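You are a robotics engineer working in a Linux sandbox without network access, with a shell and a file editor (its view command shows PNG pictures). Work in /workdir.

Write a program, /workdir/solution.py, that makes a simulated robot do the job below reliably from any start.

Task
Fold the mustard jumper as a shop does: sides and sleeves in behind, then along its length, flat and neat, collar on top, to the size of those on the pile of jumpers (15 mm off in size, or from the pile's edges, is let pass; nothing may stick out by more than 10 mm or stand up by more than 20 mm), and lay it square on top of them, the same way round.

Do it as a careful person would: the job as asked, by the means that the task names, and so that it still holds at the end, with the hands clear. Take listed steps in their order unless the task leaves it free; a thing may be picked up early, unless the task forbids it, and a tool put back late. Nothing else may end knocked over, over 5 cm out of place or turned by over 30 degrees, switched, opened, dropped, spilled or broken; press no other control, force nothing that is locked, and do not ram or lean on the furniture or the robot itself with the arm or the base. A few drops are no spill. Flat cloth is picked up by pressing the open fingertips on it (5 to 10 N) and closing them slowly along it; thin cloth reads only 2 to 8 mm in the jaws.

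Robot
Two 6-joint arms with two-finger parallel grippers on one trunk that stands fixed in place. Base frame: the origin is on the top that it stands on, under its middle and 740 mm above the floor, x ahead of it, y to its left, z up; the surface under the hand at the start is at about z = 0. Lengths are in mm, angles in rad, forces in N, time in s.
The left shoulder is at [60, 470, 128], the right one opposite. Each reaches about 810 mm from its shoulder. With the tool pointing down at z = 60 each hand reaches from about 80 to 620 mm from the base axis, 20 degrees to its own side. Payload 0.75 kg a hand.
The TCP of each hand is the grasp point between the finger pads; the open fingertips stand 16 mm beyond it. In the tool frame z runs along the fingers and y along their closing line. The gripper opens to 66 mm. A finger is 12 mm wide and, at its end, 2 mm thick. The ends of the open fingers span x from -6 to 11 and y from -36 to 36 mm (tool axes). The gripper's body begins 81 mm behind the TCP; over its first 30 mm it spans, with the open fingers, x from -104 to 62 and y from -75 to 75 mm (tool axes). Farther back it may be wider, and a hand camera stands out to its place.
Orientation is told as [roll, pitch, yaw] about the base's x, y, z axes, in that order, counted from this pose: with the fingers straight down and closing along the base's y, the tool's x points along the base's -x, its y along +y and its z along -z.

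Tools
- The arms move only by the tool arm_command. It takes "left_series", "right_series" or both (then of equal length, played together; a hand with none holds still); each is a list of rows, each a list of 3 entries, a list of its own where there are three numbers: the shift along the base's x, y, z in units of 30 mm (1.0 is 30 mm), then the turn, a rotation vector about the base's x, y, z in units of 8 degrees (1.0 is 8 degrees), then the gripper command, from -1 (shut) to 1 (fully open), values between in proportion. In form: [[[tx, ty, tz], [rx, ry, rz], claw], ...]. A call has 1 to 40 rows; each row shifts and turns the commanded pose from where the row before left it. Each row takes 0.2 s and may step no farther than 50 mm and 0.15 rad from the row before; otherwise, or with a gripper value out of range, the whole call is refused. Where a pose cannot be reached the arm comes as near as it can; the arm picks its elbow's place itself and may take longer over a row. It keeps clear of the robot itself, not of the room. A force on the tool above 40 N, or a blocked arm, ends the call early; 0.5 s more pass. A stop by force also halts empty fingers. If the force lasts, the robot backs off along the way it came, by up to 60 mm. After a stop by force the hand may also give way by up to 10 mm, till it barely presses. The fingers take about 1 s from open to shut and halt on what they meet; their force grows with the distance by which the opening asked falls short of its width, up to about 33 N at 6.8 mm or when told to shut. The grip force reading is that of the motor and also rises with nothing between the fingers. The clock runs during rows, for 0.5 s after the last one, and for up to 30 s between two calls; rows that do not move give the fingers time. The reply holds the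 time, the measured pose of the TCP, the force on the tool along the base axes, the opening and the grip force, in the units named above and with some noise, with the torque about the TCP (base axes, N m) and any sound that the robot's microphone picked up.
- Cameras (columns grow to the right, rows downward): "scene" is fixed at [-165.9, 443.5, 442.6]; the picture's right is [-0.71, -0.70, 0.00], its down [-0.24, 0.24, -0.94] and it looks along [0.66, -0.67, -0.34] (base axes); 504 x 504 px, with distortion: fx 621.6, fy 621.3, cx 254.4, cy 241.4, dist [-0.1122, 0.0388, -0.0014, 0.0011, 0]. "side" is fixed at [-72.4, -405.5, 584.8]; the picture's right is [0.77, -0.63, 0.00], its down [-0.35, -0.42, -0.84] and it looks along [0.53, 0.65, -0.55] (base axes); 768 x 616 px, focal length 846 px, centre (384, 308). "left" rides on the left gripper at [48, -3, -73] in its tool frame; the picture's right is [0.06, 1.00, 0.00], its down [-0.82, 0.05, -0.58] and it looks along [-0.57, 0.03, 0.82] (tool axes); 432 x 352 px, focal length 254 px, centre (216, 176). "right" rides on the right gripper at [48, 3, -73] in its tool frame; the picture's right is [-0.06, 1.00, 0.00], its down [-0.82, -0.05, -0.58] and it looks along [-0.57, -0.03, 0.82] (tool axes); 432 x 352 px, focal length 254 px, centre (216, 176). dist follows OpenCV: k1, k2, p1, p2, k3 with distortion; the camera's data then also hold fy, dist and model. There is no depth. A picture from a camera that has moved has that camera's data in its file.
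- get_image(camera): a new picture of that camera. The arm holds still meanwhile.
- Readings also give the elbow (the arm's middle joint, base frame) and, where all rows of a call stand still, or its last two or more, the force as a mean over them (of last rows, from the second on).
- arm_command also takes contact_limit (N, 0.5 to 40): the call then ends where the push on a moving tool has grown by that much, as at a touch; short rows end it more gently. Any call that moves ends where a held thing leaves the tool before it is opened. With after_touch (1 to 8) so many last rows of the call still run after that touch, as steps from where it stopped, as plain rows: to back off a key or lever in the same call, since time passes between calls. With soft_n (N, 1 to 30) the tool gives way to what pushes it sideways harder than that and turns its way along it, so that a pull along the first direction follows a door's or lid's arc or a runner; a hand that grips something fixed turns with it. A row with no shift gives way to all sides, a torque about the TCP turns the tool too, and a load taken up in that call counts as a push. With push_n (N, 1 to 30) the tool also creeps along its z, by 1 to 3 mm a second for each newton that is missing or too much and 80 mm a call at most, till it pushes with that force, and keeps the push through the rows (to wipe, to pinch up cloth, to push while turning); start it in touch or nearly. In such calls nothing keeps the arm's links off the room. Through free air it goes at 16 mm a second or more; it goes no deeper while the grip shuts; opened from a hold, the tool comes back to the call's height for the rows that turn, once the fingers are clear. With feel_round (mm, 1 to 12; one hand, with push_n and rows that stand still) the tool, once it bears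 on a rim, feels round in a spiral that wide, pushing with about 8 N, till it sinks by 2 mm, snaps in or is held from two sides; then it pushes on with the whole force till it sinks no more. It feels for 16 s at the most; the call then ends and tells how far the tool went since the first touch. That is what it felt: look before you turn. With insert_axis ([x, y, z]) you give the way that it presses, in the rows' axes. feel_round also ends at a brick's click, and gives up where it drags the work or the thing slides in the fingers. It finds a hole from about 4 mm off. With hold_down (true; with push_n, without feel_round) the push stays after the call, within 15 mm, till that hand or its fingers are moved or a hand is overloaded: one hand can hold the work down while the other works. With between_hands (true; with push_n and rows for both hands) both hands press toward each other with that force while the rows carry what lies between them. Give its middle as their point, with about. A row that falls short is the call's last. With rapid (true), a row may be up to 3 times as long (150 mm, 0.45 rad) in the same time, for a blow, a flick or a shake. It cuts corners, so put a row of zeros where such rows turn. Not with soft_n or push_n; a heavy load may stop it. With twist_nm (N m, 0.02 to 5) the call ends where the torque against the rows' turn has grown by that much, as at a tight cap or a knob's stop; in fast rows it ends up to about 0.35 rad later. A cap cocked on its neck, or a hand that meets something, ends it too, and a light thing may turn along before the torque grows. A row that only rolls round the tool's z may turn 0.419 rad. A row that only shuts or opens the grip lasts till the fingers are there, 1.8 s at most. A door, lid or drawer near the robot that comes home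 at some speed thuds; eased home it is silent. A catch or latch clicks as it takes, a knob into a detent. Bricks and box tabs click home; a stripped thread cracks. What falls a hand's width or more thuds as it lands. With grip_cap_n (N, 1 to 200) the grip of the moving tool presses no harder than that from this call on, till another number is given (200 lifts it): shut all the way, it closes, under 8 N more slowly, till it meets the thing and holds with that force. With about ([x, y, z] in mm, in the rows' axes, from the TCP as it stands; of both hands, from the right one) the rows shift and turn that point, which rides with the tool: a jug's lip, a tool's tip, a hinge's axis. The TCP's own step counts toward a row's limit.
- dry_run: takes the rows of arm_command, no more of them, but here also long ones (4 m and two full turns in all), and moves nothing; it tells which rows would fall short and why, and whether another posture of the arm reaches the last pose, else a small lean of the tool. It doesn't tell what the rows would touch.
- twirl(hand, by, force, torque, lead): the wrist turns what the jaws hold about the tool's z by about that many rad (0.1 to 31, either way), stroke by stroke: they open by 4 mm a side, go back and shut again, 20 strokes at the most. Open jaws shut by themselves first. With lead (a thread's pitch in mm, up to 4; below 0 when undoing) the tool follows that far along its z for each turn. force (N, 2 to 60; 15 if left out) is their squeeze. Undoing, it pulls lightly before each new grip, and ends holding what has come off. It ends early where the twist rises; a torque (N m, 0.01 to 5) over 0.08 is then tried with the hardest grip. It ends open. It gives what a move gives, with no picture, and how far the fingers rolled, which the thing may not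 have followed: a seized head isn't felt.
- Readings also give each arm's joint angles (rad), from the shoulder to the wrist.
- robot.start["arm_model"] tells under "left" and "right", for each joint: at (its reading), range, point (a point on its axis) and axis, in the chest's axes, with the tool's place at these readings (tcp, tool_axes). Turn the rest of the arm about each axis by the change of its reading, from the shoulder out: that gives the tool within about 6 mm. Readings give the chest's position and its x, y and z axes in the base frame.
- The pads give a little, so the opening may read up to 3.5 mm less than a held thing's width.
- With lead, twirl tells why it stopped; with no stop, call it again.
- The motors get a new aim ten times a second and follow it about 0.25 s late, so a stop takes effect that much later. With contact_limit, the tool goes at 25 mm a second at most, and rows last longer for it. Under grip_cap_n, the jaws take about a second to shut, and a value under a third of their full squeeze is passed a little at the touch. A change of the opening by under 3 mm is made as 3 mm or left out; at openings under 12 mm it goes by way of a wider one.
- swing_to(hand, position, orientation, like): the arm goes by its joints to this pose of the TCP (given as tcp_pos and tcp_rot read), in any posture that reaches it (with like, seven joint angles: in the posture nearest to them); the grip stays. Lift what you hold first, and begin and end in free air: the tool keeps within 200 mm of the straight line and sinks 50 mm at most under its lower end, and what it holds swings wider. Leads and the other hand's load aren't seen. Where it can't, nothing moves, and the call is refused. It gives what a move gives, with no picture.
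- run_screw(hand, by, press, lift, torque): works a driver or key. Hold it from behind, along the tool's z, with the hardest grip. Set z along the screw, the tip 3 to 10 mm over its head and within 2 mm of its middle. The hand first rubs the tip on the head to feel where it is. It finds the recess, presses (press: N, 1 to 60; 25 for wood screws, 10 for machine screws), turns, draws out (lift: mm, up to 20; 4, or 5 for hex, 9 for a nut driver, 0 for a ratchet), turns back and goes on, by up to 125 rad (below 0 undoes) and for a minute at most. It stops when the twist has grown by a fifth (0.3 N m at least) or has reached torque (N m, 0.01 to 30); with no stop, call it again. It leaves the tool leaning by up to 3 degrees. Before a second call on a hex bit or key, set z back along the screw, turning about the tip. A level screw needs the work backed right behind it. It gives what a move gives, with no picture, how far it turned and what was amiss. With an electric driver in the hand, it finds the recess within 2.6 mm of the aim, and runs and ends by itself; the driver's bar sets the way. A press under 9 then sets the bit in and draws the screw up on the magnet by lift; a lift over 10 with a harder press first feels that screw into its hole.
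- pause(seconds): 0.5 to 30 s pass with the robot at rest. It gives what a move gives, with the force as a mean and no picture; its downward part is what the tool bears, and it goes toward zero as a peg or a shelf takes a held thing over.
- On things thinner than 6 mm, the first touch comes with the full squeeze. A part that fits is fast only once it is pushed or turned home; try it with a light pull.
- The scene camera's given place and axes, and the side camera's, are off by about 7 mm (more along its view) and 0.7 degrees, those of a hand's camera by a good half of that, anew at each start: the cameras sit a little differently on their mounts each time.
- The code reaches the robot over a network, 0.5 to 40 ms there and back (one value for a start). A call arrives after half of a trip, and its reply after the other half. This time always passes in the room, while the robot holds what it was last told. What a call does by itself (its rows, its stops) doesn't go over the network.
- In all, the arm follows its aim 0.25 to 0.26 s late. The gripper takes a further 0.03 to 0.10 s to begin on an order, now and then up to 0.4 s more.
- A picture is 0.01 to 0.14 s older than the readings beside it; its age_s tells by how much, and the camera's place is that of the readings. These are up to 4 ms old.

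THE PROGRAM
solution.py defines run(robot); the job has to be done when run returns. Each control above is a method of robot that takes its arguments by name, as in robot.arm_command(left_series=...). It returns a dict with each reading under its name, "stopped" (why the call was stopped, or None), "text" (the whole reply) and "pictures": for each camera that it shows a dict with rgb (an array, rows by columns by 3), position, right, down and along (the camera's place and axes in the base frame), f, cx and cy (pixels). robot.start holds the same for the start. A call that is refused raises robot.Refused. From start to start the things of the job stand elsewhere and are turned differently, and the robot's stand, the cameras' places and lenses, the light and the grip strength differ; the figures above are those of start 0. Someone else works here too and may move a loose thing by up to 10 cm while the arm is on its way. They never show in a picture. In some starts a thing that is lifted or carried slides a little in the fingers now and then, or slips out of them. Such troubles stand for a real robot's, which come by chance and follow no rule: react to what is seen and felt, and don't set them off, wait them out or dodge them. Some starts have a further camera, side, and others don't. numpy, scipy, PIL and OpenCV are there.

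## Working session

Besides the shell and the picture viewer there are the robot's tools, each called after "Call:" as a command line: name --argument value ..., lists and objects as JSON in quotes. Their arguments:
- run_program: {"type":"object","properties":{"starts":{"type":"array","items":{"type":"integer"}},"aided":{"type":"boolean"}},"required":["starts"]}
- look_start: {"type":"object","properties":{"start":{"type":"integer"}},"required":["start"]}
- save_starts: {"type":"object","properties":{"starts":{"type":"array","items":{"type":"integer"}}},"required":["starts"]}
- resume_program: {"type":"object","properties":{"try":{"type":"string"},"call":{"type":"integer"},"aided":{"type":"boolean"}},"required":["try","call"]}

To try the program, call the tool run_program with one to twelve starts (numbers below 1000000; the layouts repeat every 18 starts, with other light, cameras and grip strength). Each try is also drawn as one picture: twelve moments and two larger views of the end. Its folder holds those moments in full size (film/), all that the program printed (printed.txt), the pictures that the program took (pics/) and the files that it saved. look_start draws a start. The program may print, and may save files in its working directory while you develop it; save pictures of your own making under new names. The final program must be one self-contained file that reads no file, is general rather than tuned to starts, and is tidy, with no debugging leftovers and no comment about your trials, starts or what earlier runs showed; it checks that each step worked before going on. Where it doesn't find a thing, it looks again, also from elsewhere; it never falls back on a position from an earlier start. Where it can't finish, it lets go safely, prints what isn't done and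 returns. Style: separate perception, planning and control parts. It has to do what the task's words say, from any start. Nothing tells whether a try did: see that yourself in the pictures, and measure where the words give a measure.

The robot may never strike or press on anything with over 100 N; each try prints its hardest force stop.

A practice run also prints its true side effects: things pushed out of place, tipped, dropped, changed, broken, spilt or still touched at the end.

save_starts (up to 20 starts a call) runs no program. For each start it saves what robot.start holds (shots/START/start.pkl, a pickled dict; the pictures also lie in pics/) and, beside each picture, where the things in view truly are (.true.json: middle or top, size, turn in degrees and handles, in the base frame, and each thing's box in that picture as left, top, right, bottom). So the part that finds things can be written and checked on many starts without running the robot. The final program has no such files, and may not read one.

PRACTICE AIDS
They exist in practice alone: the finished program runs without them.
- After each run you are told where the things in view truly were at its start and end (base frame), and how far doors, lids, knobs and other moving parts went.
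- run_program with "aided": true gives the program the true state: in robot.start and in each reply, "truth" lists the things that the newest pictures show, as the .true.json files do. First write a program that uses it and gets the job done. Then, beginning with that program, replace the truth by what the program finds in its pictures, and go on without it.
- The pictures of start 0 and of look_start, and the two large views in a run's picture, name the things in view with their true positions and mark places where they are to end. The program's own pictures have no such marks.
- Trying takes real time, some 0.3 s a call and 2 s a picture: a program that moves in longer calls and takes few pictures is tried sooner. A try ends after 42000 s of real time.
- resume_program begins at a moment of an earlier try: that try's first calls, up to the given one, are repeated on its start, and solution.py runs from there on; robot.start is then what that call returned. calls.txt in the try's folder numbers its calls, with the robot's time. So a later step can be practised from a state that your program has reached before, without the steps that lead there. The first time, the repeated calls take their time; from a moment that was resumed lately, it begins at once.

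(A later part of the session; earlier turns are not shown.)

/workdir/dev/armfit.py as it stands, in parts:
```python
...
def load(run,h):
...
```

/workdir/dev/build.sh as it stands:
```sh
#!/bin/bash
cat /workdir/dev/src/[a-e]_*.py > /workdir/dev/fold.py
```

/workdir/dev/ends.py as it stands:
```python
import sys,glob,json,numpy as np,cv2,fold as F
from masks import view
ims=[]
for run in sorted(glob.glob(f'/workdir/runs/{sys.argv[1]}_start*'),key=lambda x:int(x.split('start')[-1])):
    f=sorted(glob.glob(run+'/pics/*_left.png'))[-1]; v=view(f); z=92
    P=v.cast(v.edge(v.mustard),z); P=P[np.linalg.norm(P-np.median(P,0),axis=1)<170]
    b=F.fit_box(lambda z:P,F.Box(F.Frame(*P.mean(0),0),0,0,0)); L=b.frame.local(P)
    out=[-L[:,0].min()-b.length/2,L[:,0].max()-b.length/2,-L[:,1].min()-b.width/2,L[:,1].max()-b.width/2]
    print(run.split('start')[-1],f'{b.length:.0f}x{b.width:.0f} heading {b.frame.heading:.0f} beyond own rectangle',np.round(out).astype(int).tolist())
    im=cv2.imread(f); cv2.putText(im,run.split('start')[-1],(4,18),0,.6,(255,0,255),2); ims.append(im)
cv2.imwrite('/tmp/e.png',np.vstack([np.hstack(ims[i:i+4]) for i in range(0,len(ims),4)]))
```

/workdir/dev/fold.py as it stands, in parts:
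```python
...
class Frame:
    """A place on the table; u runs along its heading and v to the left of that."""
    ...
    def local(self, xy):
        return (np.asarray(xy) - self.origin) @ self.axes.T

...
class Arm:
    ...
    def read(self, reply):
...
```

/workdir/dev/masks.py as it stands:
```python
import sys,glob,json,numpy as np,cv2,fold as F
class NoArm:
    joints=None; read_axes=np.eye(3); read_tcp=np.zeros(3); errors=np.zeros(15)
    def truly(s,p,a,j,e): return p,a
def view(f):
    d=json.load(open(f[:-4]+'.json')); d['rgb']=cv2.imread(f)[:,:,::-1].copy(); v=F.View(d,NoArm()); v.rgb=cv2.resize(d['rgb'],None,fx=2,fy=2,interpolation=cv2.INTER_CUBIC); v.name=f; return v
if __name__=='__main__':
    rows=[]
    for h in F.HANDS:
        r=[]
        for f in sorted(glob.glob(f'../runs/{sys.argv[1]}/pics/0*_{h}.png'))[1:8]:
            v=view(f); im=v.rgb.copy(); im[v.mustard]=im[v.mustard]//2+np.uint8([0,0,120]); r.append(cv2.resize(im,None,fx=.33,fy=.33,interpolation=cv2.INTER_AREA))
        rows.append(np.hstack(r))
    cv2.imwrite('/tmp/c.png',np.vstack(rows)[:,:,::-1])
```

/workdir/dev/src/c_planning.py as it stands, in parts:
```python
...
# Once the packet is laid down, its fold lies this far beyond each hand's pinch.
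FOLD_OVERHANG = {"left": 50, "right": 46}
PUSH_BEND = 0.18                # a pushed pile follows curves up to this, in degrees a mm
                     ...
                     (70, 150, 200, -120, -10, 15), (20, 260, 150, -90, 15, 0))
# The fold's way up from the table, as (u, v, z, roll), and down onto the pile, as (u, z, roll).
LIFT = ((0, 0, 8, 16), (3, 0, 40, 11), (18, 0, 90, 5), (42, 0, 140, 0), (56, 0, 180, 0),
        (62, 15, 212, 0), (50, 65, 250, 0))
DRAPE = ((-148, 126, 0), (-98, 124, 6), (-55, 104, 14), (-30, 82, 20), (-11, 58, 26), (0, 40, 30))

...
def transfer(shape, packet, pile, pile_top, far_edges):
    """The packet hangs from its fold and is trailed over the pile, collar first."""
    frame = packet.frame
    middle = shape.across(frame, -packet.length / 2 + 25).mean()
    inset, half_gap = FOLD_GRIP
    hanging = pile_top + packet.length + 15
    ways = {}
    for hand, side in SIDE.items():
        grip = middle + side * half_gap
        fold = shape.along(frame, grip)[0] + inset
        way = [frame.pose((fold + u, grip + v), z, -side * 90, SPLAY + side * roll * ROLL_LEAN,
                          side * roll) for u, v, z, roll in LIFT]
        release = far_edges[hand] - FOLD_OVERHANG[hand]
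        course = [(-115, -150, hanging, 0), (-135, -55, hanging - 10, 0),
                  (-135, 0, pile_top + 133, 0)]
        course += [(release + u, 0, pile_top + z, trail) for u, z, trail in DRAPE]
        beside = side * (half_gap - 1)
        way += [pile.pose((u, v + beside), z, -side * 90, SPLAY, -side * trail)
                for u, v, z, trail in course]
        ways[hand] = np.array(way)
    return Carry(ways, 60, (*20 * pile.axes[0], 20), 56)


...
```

View /tmp/s.png

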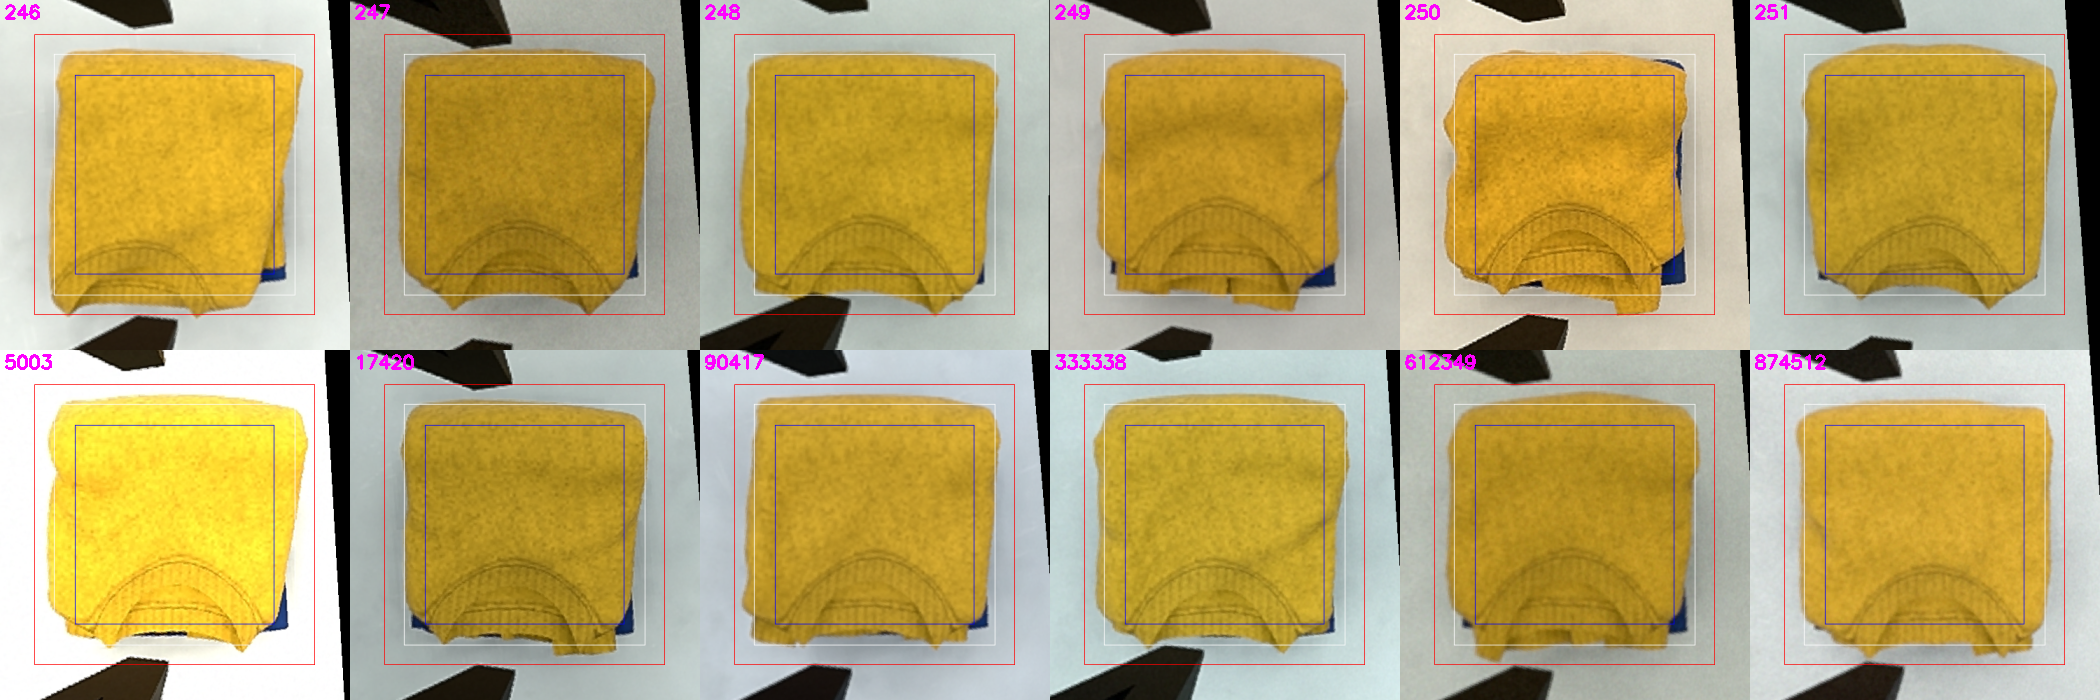

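View /tmp/e.png

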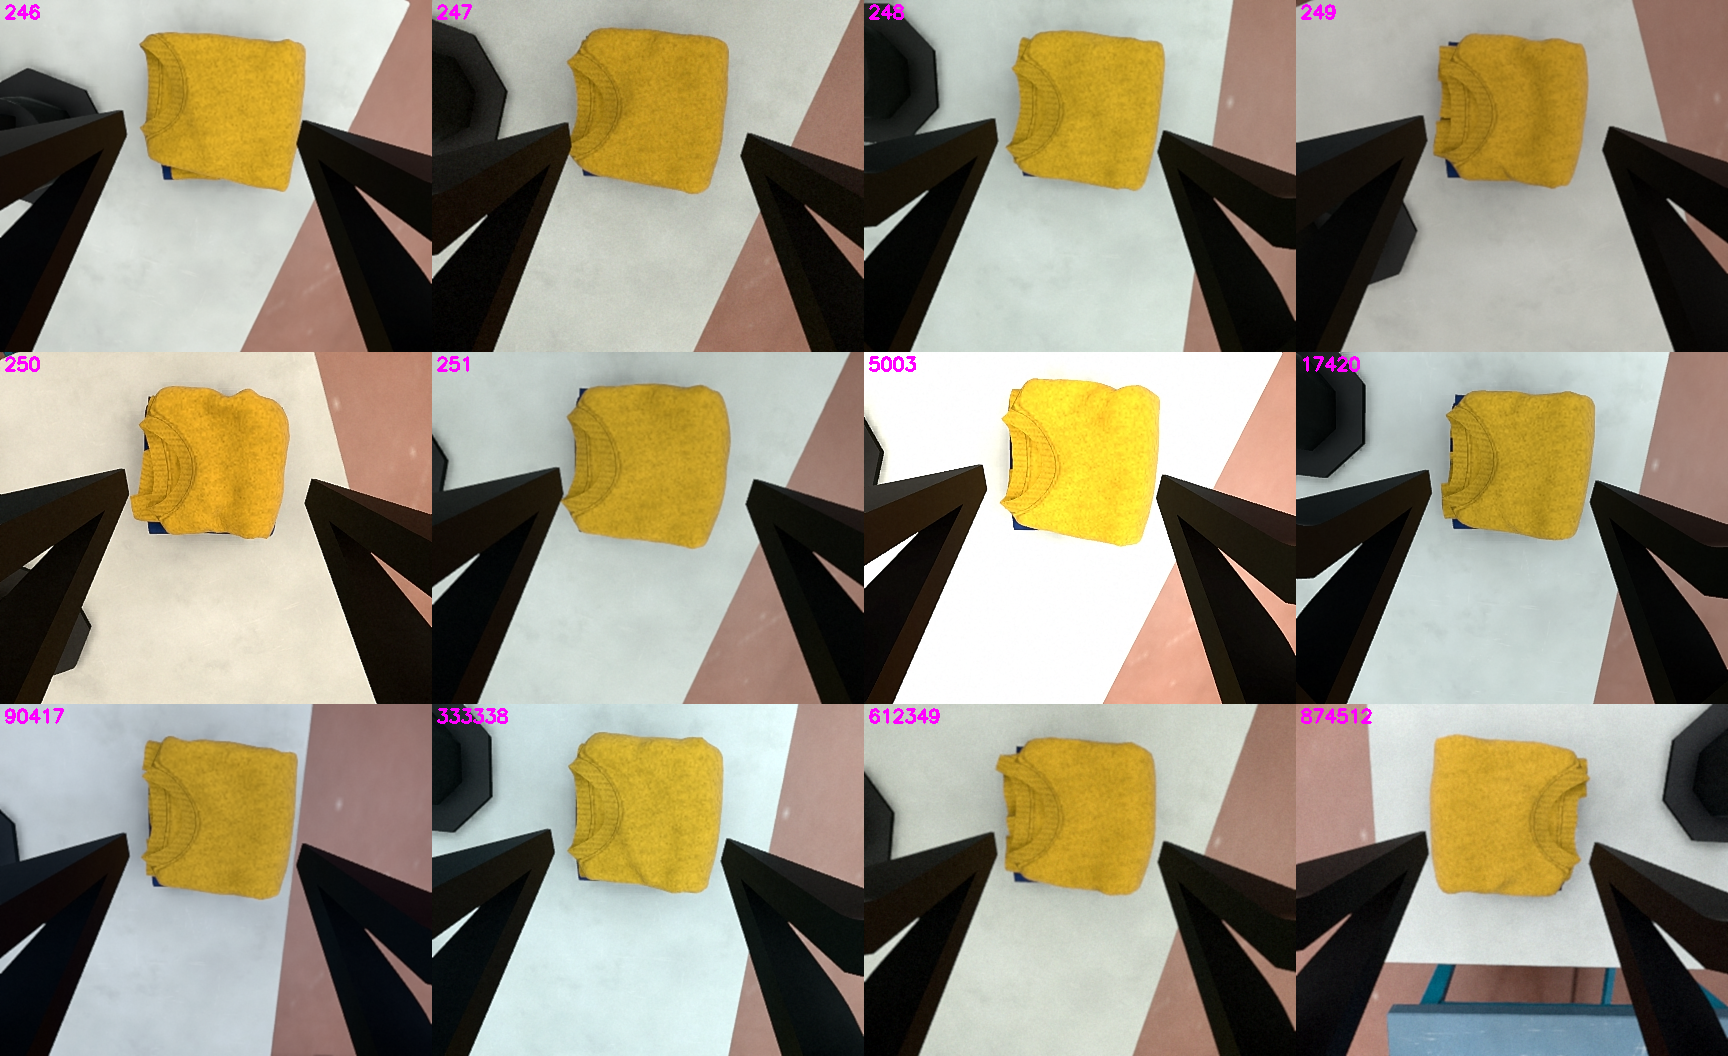

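```bash
cd /workdir/dev; sed -e 's/^    print(name,.near.*$/    ln=lambda a,s:(lambda Q:np.polyfit(Q[:,1-a],Q[:,a],1))(P[(s*P[:,a]>50)\&(np.abs(P[:,1-a])<62)]); fa,ri,le=ln(0,1),ln(1,-1),ln(1,1); o[-1]=[-np.degrees(fa[0]),np.degrees(ri[0]),np.degrees(le[0]),*[(np.polyval(ri,u)+np.polyval(le,u))\/2 for u in(-60,0,60)]]; print(name,np.round(o[-1],1))/' -e 's#/tmp/s.png#/tmp/s2.png#' score2.py > bias.py; echo "turn of far edge, right side, left side; middle v at u=-60,0,60"; python bias.py 060,061
python - <<'E'
import numpy as np,sys
sys.path.insert(0,'/workdir/dev'); import fold as F
# blue x,y,yaw ; mustard middle ; neck
D=[(401,561,90,428,559,327,564),(392,541,107,417,542,317,514),(283,570,122,304,578,204,531),(469,530,88,497,530,394,546),(426,580,66,446,568,354,615),(426,428,97,451,431,351,415),(339,475,111,361,478,262,444),(448,561,102,475,565,372,561),(335,526,83,360,522,255,532),(303,557,98,329,561,218,563),(330,531,81,357,525,261,555),(429,589,108,461,594,359,549),
(311,611,111,329,620,210,605),(371,550,106,393,556,287,528),(397,422,89,419,422,314,425),(375,549,68,399,539,308,576),(452,602,68,476,595,386,630),(439,602,108,466,608,360,580),(445,601,110,471,610,372,577),(399,418,95,425,418,322,418),(471,528,91,498,528,394,531),(393,418,93,422,419,313,418),(442,568,101,468,573,368,558),(401,560,90,424,558,318,552)]
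R=np.array([np.r_[F.Frame(d[0],d[1],d[2]-90).local(d[3:5]),F.Frame(d[0],d[1],d[2]-90).local(d[5:7])] for d in D]); print('true middle, neck in pile frame: mean',R.mean(0).round(1),'median',np.median(R,0).round(1),'sd',R.std(0).round(1)); print(R[:,3].round())
E
```

```text
turn of far edge, right side, left side; middle v at u=-60,0,60
234 [-1.4 -4.7  0.4  2.5  0.2 -2. ]
235 [-0.1 -0.8  4.1 -5.6 -3.9 -2.1]
236 [-1.7 -5.4 -4.9  6.6  1.2 -4.2]
237 [  3.4 -10.1  -0.   11.5   6.2   0.9]
238 [-1.2 -3.4 -3.8  3.  -0.8 -4.6]
239 [-5.3 -5.7 -1.1  4.5  1.  -2.5]
240 [-0.5 -3.8  1.   2.3  0.9 -0.6]
241 [ 1.6 -9.5 -2.3  9.6  3.4 -2.7]
242 [ 5.1 -5.2  1.9  1.5 -0.2 -1.9]
243 [-7.8 -4.   1.7  3.7  2.5  1.3]
244 [-1.6 -6.5 -0.9  6.8  2.9 -0.9]
245 [ 1.  -4.6  1.7 -1.6 -3.1 -4.6]
246 [-3.1 -5.8 -3.9  7.5  2.4 -2.6]
247 [ 0.2 -6.6 -0.8  5.3  1.4 -2.5]
248 [-1.7 -4.6 -2.3  8.8  5.2  1.5]
249 [-0.4 -2.9 -0.7  4.8  3.   1.1]
250 [-2.2 -2.  -2.1  9.2  7.   4.8]
251 [ 0.1 -5.3  3.4 -1.5 -2.5 -3.5]
5003 [-0.2 -9.7 -1.2  7.5  1.8 -3.9]
17420 [-2.9 -6.8  0.9  5.   1.9 -1.1]
90417 [-0.9 -4.8 -3.   7.   2.9 -1.2]
333338 [ 0.  -6.   0.5  7.1  4.2  1.3]
612349 [ 1.4 -5.9 -0.3  6.4  3.1 -0.1]
874512 [-0.3 -1.4  0.2 -0.1 -0.7 -1.4]
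mean [-0.8 -5.2 -0.5  4.7  1.7 -1.3] sd [2.5 2.3 2.2 4.  2.6 2.3]
true middle, neck in pile frame: mean [ 25.5  -1.4 -79.4   4.1] median [ 25.9  -0.7 -79.3   2.8] sd [2.7 2.2 5.7 9.2]
[  3.  -4.   9.  13.   3.  -4.  -1.  16.  -4.  18.  13. -16.  31.   2.
   2.  -0.   1.   3.   2.   7.   4.   4.   4.  -8.]
```

```bash
cd /workdir/dev; python - <<'E'
p='src/c_planning.py'; s=open(p).read()
def rep(a,b):
    global s
    assert s.count(a)==1,a
    s=s.replace(a,b)
rep("# The fold's way up from the table, as (u, v, z, roll), and down onto the pile, as (u, z, roll).","# The fold's way up from the table and down onto the pile, as (u, v, z, roll).")
rep("DRAPE = ((-148, 126, 0), (-98, 124, 6), (-55, 104, 14), (-30, 82, 20), (-11, 58, 26), (0, 40, 30))",
    "DRAPE = ((-148, -5, 126, 0), (-98, -4, 124, 6), (-55, -2, 104, 14), (-30, -1, 82, 20),\n         (-11, 0, 58, 26), (0, 1, 40, 30))")
rep("(-135, 0, pile_top + 133, 0)]","(-135, -5, pile_top + 133, 0)]")
rep("[(release + u, 0, pile_top + z, trail) for u, z, trail in DRAPE]","[(release + u, v, pile_top + z, trail) for u, v, z, trail in DRAPE]")
rep('{"left": 50, "right": 46}','{"left": 49.5, "right": 44.5}')
open(p,'w').write(s)
E
./build.sh; awk 'length>100' fold.py; diff fold.py ../solution.py; (OMP_NUM_THREADS=1 timeout 200 python mock.py 3 > /tmp/m3.txt 2>&1 &); OMP_NUM_THREADS=1 timeout 200 python mock.py 9 2>&1 | tail; sleep 3; cat /tmp/m3.txt
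```

```text
621c621
< FOLD_OVERHANG = {"left": 49.5, "right": 44.5}
---
> FOLD_OVERHANG = {"left": 50, "right": 46}
626c626
< # The fold's way up from the table and down onto the pile, as (u, v, z, roll).
---
> # The fold's way up from the table, as (u, v, z, roll), and down onto the pile, as (u, z, roll).
629,630c629
< DRAPE = ((-148, -5, 126, 0), (-98, -4, 124, 6), (-55, -2, 104, 14), (-30, -1, 82, 20),
<          (-11, 0, 58, 26), (0, 1, 40, 30))
---
> DRAPE = ((-148, 126, 0), (-98, 124, 6), (-55, 104, 14), (-30, 82, 20), (-11, 58, 26), (0, 40, 30))
848,849c847,848
<                   (-135, -5, pile_top + 133, 0)]
<         course += [(release + u, v, pile_top + z, trail) for u, v, z, trail in DRAPE]
---
>                   (-135, 0, pile_top + 133, 0)]
>         course += [(release + u, 0, pile_top + z, trail) for u, z, trail in DRAPE]
9 [134.0, 0.0] (299,556,7.0) -> (327,561,7.8) END ['the jumper does not lie square on the pile', 'the jumper is not folded to the size of the pile'] t 323 real 34 calls 277 drags 5 reseen 0
     length pole 15 right [117. -39.  56.]
     turn pole 14 right [151. -16.  52.]
     lay clash 2 [323. 205. 151.] [304. 100. 152.]
     return pile 11 left [262. 104.  14.]
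3 [184.0, 0.0] (469,526,-1.0) -> (496,525,-4.4) END ['the jumper does not lie square on the pile', 'the jumper is not folded to the size of the pile'] t 326 real 34 calls 271 drags 5 reseen 0
     length pole 17 right [116. -36. 145.]
     turn pole 15 right [151. -14.  72.]
     lay clash 3 [362. 211. 161.] [323. 112. 162.]
     lay pole 1 right [166.  64. 294.]
     return pile 12 left [450. 412.  14.]
```

```bash
cd /workdir/dev; cp fold.py ../solution.py; cp fold.py fold_062.txt; cmp fold.py ../solution.py && grep -n "^DRAPE\|^FOLD_OVERHANG" ../solution.py
```

```text
621:FOLD_OVERHANG = {"left": 49.5, "right": 44.5}
629:DRAPE = ((-148, -5, 126, 0), (-98, -4, 124, 6), (-55, -2, 104, 14), (-30, -1, 82, 20),
```

Call:
run_program --starts '[254,255,257,259,261,263,264,265,267,268]'

```text
start 254: the program ran to its end; ended at 411 s after 325 calls; force stops 0; side effects: none; picture: runs/062_start254/film.png
truly, at the start (base frame, mm): mustard jumper middle [277.0, -64.0, 2.0], its own corners (two of the hem, then the upper outer ends) [[372.0, 291.0, 6.0], [384.0, -415.0, 6.0], [138.0, -231.0, 1.0], [133.0, 98.0, 1.0]], the middle of its top edge [94.0, -67.0, 2.0], 100% lying open; folded blue jumper middle [274.0, 561.0, 64.0], turned 122.0 degrees; folded red jumper middle [268.0, 552.0, 38.0], turned 123.0 degrees; folded green jumper middle [278.0, 549.0, 13.0], turned 120.0 degrees
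truly, at the end (base frame, mm): mustard jumper middle [305.0, 575.0, 91.0], its own corners (two of the hem, then the upper outer ends) [[323.0, 642.0, 89.0], [370.0, 566.0, 84.0], [236.0, 570.0, 83.0], [277.0, 530.0, 84.0]], the middle of its top edge [211.0, 519.0, 82.0], 23% lying open; folded blue jumper middle [286.0, 568.0, 64.0], turned 123.0 degrees; folded red jumper middle [280.0, 559.0, 38.0], turned 124.0 degrees; folded green jumper middle [288.0, 559.0, 13.0], turned 120.0 degrees
The jumper lies folded on the pile.

start 255: the program ran to its end; ended at 409 s after 318 calls; force stops 0; side effects: none; picture: runs/062_start255/film.png
truly, at the start (base frame, mm): mustard jumper middle [367.0, 0.0, 2.0], its own corners (two of the hem, then the upper outer ends) [[468.0, 353.0, 6.0], [468.0, -353.0, 6.0], [225.0, -164.0, 1.0], [225.0, 164.0, 1.0]], the middle of its top edge [184.0, 0.0, 2.0], 100% lying open; folded blue jumper middle [468.0, 532.0, 64.0], turned 91.0 degrees; folded red jumper middle [464.0, 530.0, 38.0], turned 92.0 degrees; folded green jumper middle [469.0, 526.0, 13.0], turned 89.0 degrees
truly, at the end (base frame, mm): mustard jumper middle [496.0, 526.0, 92.0], its own corners (two of the hem, then the upper outer ends) [[541.0, 565.0, 83.0], [543.0, 471.0, 89.0], [430.0, 570.0, 85.0], [443.0, 515.0, 83.0]], the middle of its top edge [387.0, 522.0, 84.0], 22% lying open; folded blue jumper middle [469.0, 529.0, 64.0], turned 90.0 degrees; folded red jumper middle [465.0, 528.0, 38.0], turned 91.0 degrees; folded green jumper middle [467.0, 527.0, 13.0], turned 87.0 degrees
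The jumper lies folded on the pile.

start 257: the program ran to its end; ended at 456 s after 357 calls; force stops 0; side effects: none; picture: runs/062_start257/film.png
truly, at the start (base frame, mm): mustard jumper middle [417.0, -144.0, 2.0], its own corners (two of the hem, then the upper outer ends) [[506.0, 213.0, 6.0], [530.0, -493.0, 6.0], [281.0, -313.0, 1.0], [270.0, 15.0, 1.0]], the middle of its top edge [234.0, -150.0, 2.0], 100% lying open; folded blue jumper middle [425.0, 427.0, 64.0], turned 100.0 degrees; folded red jumper middle [422.0, 413.0, 38.0], turned 101.0 degrees; folded green jumper middle [429.0, 411.0, 13.0], turned 98.0 degrees
truly, at the end (base frame, mm): mustard jumper middle [443.0, 430.0, 91.0], its own corners (two of the hem, then the upper outer ends) [[488.0, 461.0, 84.0], [491.0, 401.0, 83.0], [373.0, 481.0, 86.0], [392.0, 410.0, 84.0]], the middle of its top edge [342.0, 414.0, 89.0], 22% lying open; folded blue jumper middle [420.0, 428.0, 64.0], turned 96.0 degrees; folded red jumper middle [417.0, 418.0, 38.0], turned 97.0 degrees; folded green jumper middle [423.0, 421.0, 13.0], turned 94.0 degrees
The jumper lies folded on the pile.

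start 259: the program ran to its end; ended at 417 s after 318 calls; force stops 0; side effects: none; picture: runs/062_start259/film.png
truly, at the start (base frame, mm): mustard jumper middle [406.0, -65.0, 2.0], its own corners (two of the hem, then the upper outer ends) [[511.0, 287.0, 6.0], [503.0, -419.0, 6.0], [263.0, -228.0, 1.0], [266.0, 101.0, 1.0]], the middle of its top edge [223.0, -63.0, 2.0], 100% lying open
truly, at the end (base frame, mm): mustard jumper middle [469.0, 574.0, 95.0], its own corners (two of the hem, then the upper outer ends) [[508.0, 621.0, 92.0], [520.0, 551.0, 84.0], [411.0, 587.0, 99.0], [411.0, 551.0, 95.0]], the middle of its top edge [364.0, 567.0, 81.0], 19% lying open; folded blue jumper middle [452.0, 569.0, 64.0], turned 102.0 degrees; folded red jumper middle [450.0, 556.0, 38.0], turned 103.0 degrees; folded green jumper middle [456.0, 555.0, 13.0], turned 100.0 degrees
The jumper lies folded on the pile.

start 261: the program ran to its end; ended at 418 s after 333 calls; force stops 0; side effects: none; picture: runs/062_start261/film.png
truly, at the start (base frame, mm): mustard jumper middle [317.0, 0.0, 2.0], its own corners (two of the hem, then the upper outer ends) [[418.0, 353.0, 6.0], [418.0, -353.0, 6.0], [175.0, -164.0, 1.0], [175.0, 164.0, 1.0]], the middle of its top edge [134.0, 0.0, 2.0], 100% lying open
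truly, at the end (base frame, mm): mustard jumper middle [320.0, 562.0, 93.0], its own corners (two of the hem, then the upper outer ends) [[360.0, 628.0, 99.0], [364.0, 537.0, 84.0], [274.0, 552.0, 88.0], [271.0, 518.0, 89.0]], the middle of its top edge [218.0, 551.0, 98.0], 20% lying open; folded blue jumper middle [298.0, 558.0, 64.0], turned 100.0 degrees; folded red jumper middle [295.0, 545.0, 38.0], turned 101.0 degrees; folded green jumper middle [301.0, 545.0, 13.0], turned 98.0 degrees
The jumper lies folded on the pile.

start 263: the program ran to its end; ended at 410 s after 323 calls; force stops 0; side effects: none; picture: runs/062_start263/film.png
truly, at the start (base frame, mm): mustard jumper middle [402.0, -8.0, 2.0], its own corners (two of the hem, then the upper outer ends) [[506.0, 344.0, 6.0], [500.0, -362.0, 6.0], [259.0, -171.0, 1.0], [262.0, 157.0, 1.0]], the middle of its top edge [219.0, -6.0, 2.0], 100% lying open; folded blue jumper middle [428.0, 588.0, 64.0], turned 109.0 degrees; folded red jumper middle [425.0, 575.0, 38.0], turned 110.0 degrees; folded green jumper middle [433.0, 571.0, 13.0], turned 107.0 degrees
truly, at the end (base frame, mm): mustard jumper middle [459.0, 592.0, 91.0], its own corners (two of the hem, then the upper outer ends) [[496.0, 643.0, 91.0], [515.0, 549.0, 84.0], [387.0, 608.0, 86.0], [410.0, 571.0, 82.0]], the middle of its top edge [357.0, 561.0, 84.0], 22% lying open; folded blue jumper middle [430.0, 588.0, 64.0], turned 105.0 degrees; folded red jumper middle [427.0, 575.0, 38.0], turned 106.0 degrees; folded green jumper middle [432.0, 574.0, 13.0], turned 102.0 degrees
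The jumper lies folded on the pile.

start 264: the program ran to its end; ended at 417 s after 335 calls; force stops 0; side effects: none; picture: runs/062_start264/film.png
truly, at the start (base frame, mm): mustard jumper middle [267.0, 50.0, 2.0], its own corners (two of the hem, then the upper outer ends) [[368.0, 403.0, 6.0], [368.0, -303.0, 6.0], [125.0, -114.0, 1.0], [125.0, 214.0, 1.0]], the middle of its top edge [84.0, 50.0, 2.0], 100% lying open
truly, at the end (base frame, mm): mustard jumper middle [320.0, 607.0, 91.0], its own corners (two of the hem, then the upper outer ends) [[357.0, 670.0, 92.0], [376.0, 585.0, 84.0], [244.0, 606.0, 84.0], [267.0, 562.0, 90.0]], the middle of its top edge [218.0, 566.0, 81.0], 22% lying open; folded blue jumper middle [301.0, 602.0, 64.0], turned 108.0 degrees; folded red jumper middle [299.0, 590.0, 38.0], turned 109.0 degrees; folded green jumper middle [304.0, 589.0, 13.0], turned 106.0 degrees
The jumper lies folded on the pile.

start 265: the program ran to its end; ended at 406 s after 322 calls; force stops 0; side effects: none; picture: runs/062_start265/film.png
truly, at the start (base frame, mm): mustard jumper middle [340.0, -64.0, 2.0], its own corners (two of the hem, then the upper outer ends) [[383.0, 301.0, 6.0], [496.0, -396.0, 6.0], [226.0, -249.0, 1.0], [174.0, 76.0, 1.0]], the middle of its top edge [159.0, -93.0, 2.0], 100% lying open
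truly, at the end (base frame, mm): mustard jumper middle [393.0, 554.0, 93.0], its own corners (two of the hem, then the upper outer ends) [[425.0, 613.0, 84.0], [444.0, 535.0, 85.0], [323.0, 557.0, 87.0], [338.0, 525.0, 90.0]], the middle of its top edge [289.0, 522.0, 85.0], 21% lying open; folded blue jumper middle [367.0, 550.0, 64.0], turned 106.0 degrees; folded green jumper middle [371.0, 537.0, 13.0], turned 105.0 degrees
The jumper lies folded on the pile.

start 267: the program ran to its end; ended at 379 s after 299 calls; force stops 0; side effects: none; picture: runs/062_start267/film.png
truly, at the start (base frame, mm): mustard jumper middle [320.0, -56.0, 2.0], its own corners (two of the hem, then the upper outer ends) [[413.0, 299.0, 6.0], [429.0, -407.0, 6.0], [182.0, -223.0, 1.0], [175.0, 105.0, 1.0]], the middle of its top edge [137.0, -60.0, 2.0], 100% lying open; folded blue jumper middle [373.0, 548.0, 64.0], turned 60.0 degrees
truly, at the end (base frame, mm): mustard jumper middle [400.0, 543.0, 93.0], its own corners (two of the hem, then the upper outer ends) [[461.0, 564.0, 87.0], [421.0, 501.0, 92.0], [352.0, 594.0, 86.0], [344.0, 552.0, 86.0]], the middle of its top edge [305.0, 579.0, 96.0], 21% lying open; folded blue jumper middle [373.0, 553.0, 64.0], turned 70.0 degrees; folded red jumper middle [370.0, 556.0, 38.0], turned 71.0 degrees; folded green jumper middle [376.0, 551.0, 13.0], turned 68.0 degrees
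The jumper lies folded on the pile.

start 268: the program ran to its end; ended at 419 s after 327 calls; force stops 0; side effects: none; picture: runs/062_start268/film.png
truly, at the start (base frame, mm): mustard jumper middle [441.0, 10.0, 2.0], its own corners (two of the hem, then the upper outer ends) [[536.0, 365.0, 6.0], [548.0, -341.0, 6.0], [302.0, -157.0, 1.0], [297.0, 172.0, 1.0]], the middle of its top edge [258.0, 7.0, 2.0], 100% lying open
truly, at the end (base frame, mm): mustard jumper middle [475.0, 596.0, 93.0], its own corners (two of the hem, then the upper outer ends) [[540.0, 614.0, 96.0], [500.0, 560.0, 90.0], [424.0, 635.0, 90.0], [404.0, 594.0, 94.0]], the middle of its top edge [377.0, 636.0, 87.0], 21% lying open; folded blue jumper middle [453.0, 601.0, 64.0], turned 66.0 degrees; folded red jumper middle [453.0, 605.0, 38.0], turned 68.0 degrees; folded green jumper middle [459.0, 601.0, 13.0], turned 64.0 degrees
The jumper lies folded on the pile.
```

```bash
cd /workdir/dev; python score2.py 062; python ends.py 062 2>&1 | head -12; python bias.py 062 | tail -1; sed -i 's/^cv2.imwrite/while len(ims)%4: ims.append(ims[0]*0)\ncv2.imwrite/' ends.py; python ends.py 062 >/dev/null
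```

```text
254 near/far/right/left median [88, 85, 90, 88] max [99, 87, 92, 90] size 173x177 (186x182) turn -0.6 slab 168x163 W [174, 177, 178, 177, 177]
255 near/far/right/left median [83, 90, 87, 87] max [93, 91, 94, 90] size 172x175 (183x185) turn -1.9 slab 170x165 W [170, 176, 174, 179, 181]
257 near/far/right/left median [85, 88, 87, 89] max [91, 88, 89, 92] size 173x176 (180x181) turn -1.1 slab 166x163 W [172, 178, 176, 176, 173]
259 near/far/right/left median [88, 79, 73, 82] max [100, 81, 80, 83] size 167x154 (181x163) turn -2.1 slab 172x168 W [155, 155, 155, 158, 154]
261 near/far/right/left median [87, 86, 86, 80] max [98, 87, 87, 85] size 173x166 (185x172) turn 2.2 slab 170x166 W [158, 163, 167, 168, 168]
263 near/far/right/left median [79, 92, 86, 85] max [92, 94, 92, 90] size 170x171 (186x182) turn 3.0 slab 171x167 W [174, 174, 170, 173, 177]
264 near/far/right/left median [90, 85, 88, 84] max [100, 88, 91, 90] size 175x172 (188x181) turn 2.8 slab 177x172 W [172, 175, 171, 173, 178]
265 near/far/right/left median [82, 92, 84, 83] max [92, 94, 87, 85] size 175x167 (186x172) turn -0.8 slab 170x166 W [164, 166, 165, 168, 167]
267 near/far/right/left median [82, 92, 77, 89] max [87, 95, 85, 92] size 174x166 (182x178) turn -3.0 slab 184x179 W [157, 168, 167, 167, 173]
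268 near/far/right/left median [87, 84, 80, 88] max [96, 88, 85, 90] size 172x168 (184x175) turn 1.0 slab 178x173 W [168, 170, 167, 167, 165]
mean [ 85.   87.3  83.7  85.5  94.7  89.3  88.3  88.7 166.7 170.6 169.5 171.2
 171.8] sd [3.3 4.1 5.2 3.  4.2 4.  4.1 2.9 7.  6.8 6.3 5.9 7.4]
254 171x176 heading 30 beyond own rectangle [13, 4, 3, 2]
255 175x180 heading 0 beyond own rectangle [12, 2, 5, 3]
257 175x180 heading 6 beyond own rectangle [7, 2, 2, 2]
259 167x154 heading 10 beyond own rectangle [13, 3, 5, 2]
261 177x169 heading 12 beyond own rectangle [9, 1, 3, 3]
263 178x181 heading 18 beyond own rectangle [12, 2, 6, 1]
264 184x183 heading 19 beyond own rectangle [10, 3, 4, 2]
265 177x171 heading 16 beyond own rectangle [11, 3, 3, 3]
267 172x167 heading -23 beyond own rectangle [4, 3, 6, 4]
268 175x170 heading -25 beyond own rectangle [9, 4, 4, 2]
Traceback (most recent call last):
  File "/workdir/dev/ends.py", line 11, in <module>
mean [ 0.4 -1.1  0.4  1.   0.6  0.2] sd [1.9 2.7 2.2 4.  2.5 2.7]
```

View /tmp/s.png

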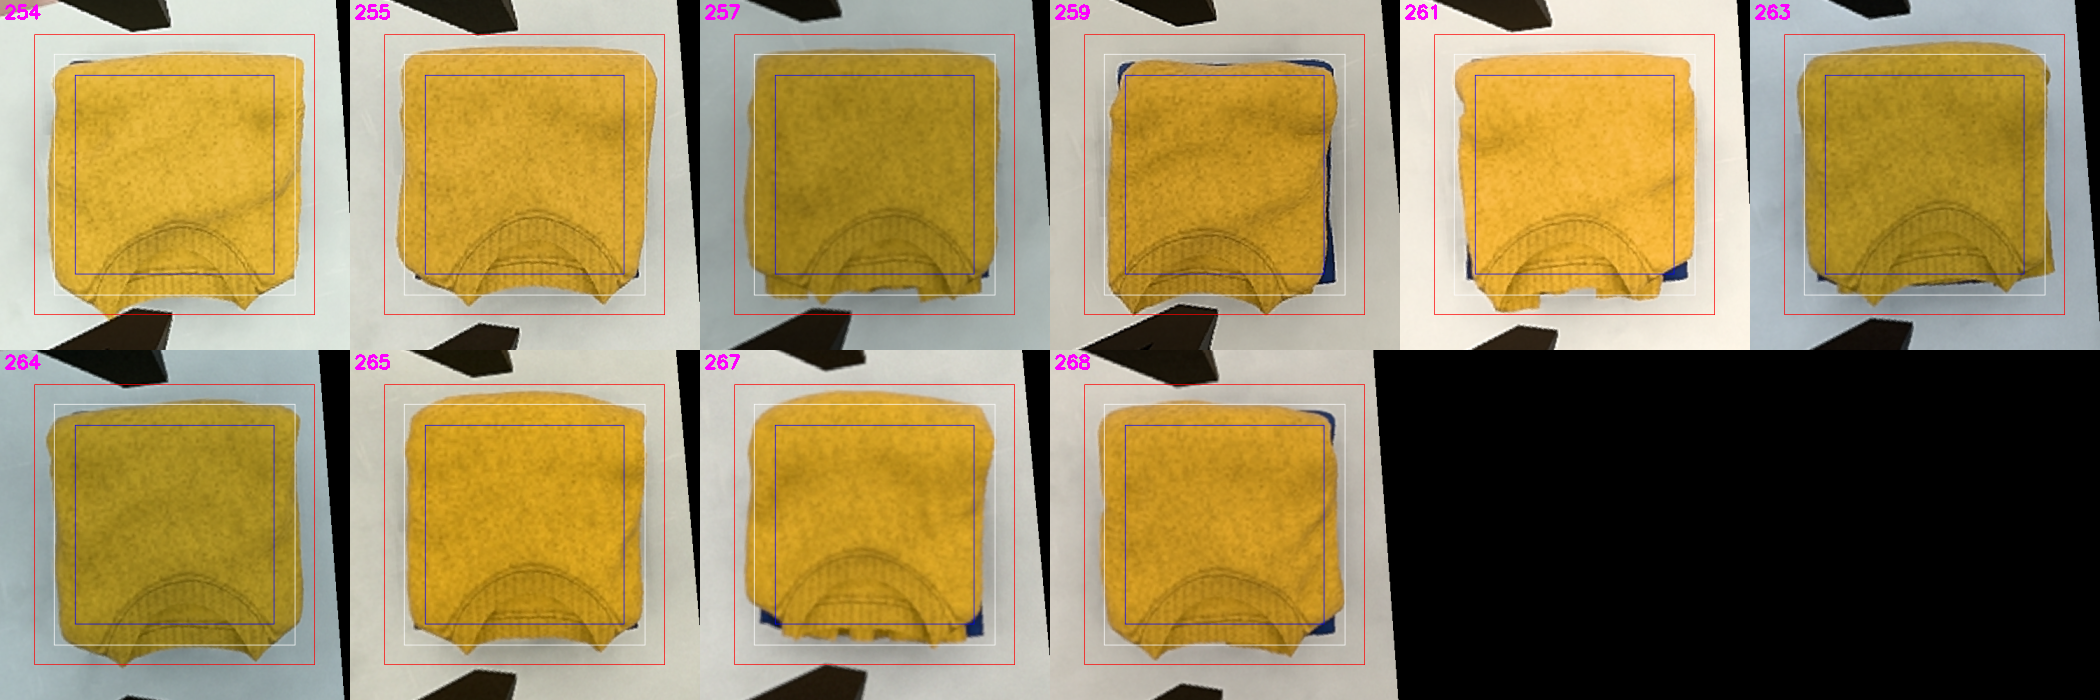

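View /tmp/e.png

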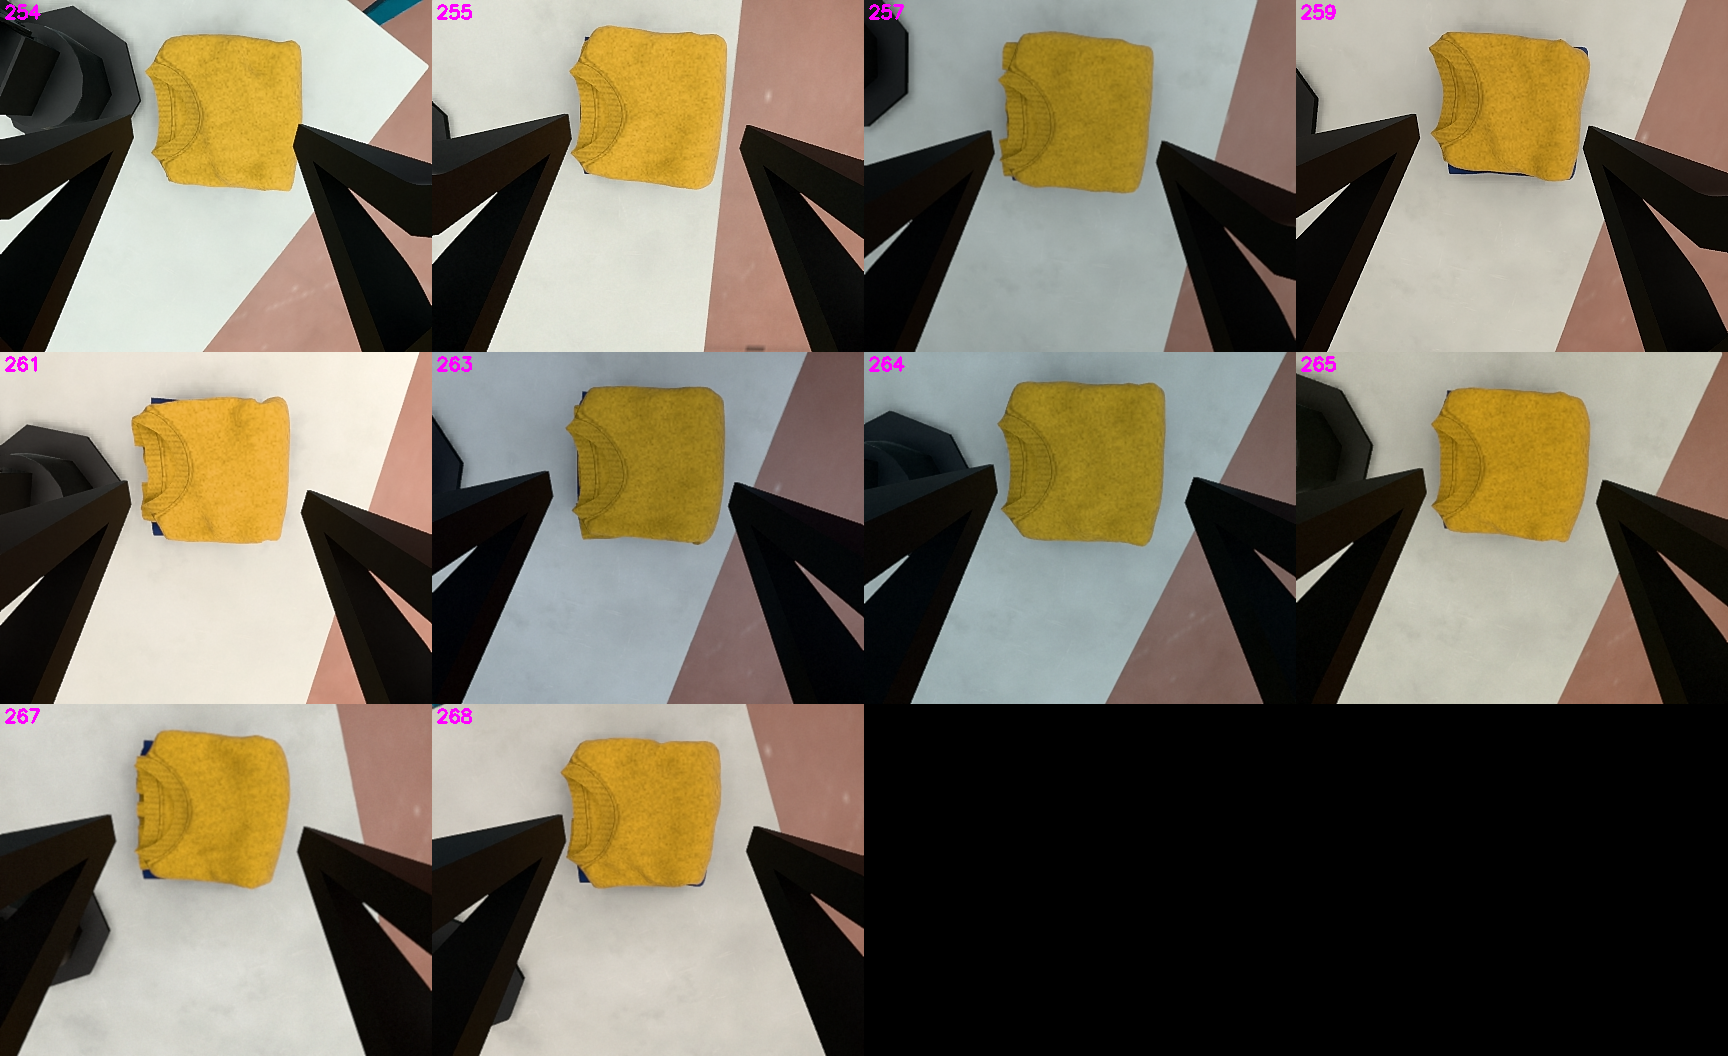

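```bash
cd /workdir; cmp solution.py runs/062_start254/solution.py && echo same-as-tested; grep -nE "open\(|pickle|truth\"|imwrite|import " solution.py; grep -n "print(" solution.py; python -m pyflakes solution.py 2>/dev/null; for r in runs/062_start*; do echo "$r pictures $(grep -c get_image $r/calls.txt) swings $(grep -c swing_to $r/calls.txt) low-right-views $(python - <<E
import glob,json
print(sum(json.load(open(f))['position'][2]<215 for f in sorted(glob.glob('$r/pics/*_right.json'))[8:]))
E
)"; done
```

```text
same-as-tested
10:import re
11:from contextlib import suppress
12:from dataclasses import dataclass, replace
14:import cv2
15:import numpy as np
16:from scipy.ndimage import map_coordinates
17:from scipy.optimize import least_squares
18:from scipy.spatial.transform import Rotation
1481:        print("\n".join(self.flaws) or "The jumper lies folded on the pile.")
runs/062_start254 pictures 67 swings 0 low-right-views 10
runs/062_start255 pictures 67 swings 0 low-right-views 10
runs/062_start257 pictures 73 swings 0 low-right-views 10
runs/062_start259 pictures 67 swings 0 low-right-views 10
runs/062_start261 pictures 67 swings 0 low-right-views 10
runs/062_start263 pictures 67 swings 0 low-right-views 10
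runs/062_start264 pictures 67 swings 0 low-right-views 10
runs/062_start265 pictures 67 swings 0 low-right-views 10
runs/062_start267 pictures 63 swings 0 low-right-views 9
runs/062_start268 pictures 67 swings 0 low-right-views 10
```

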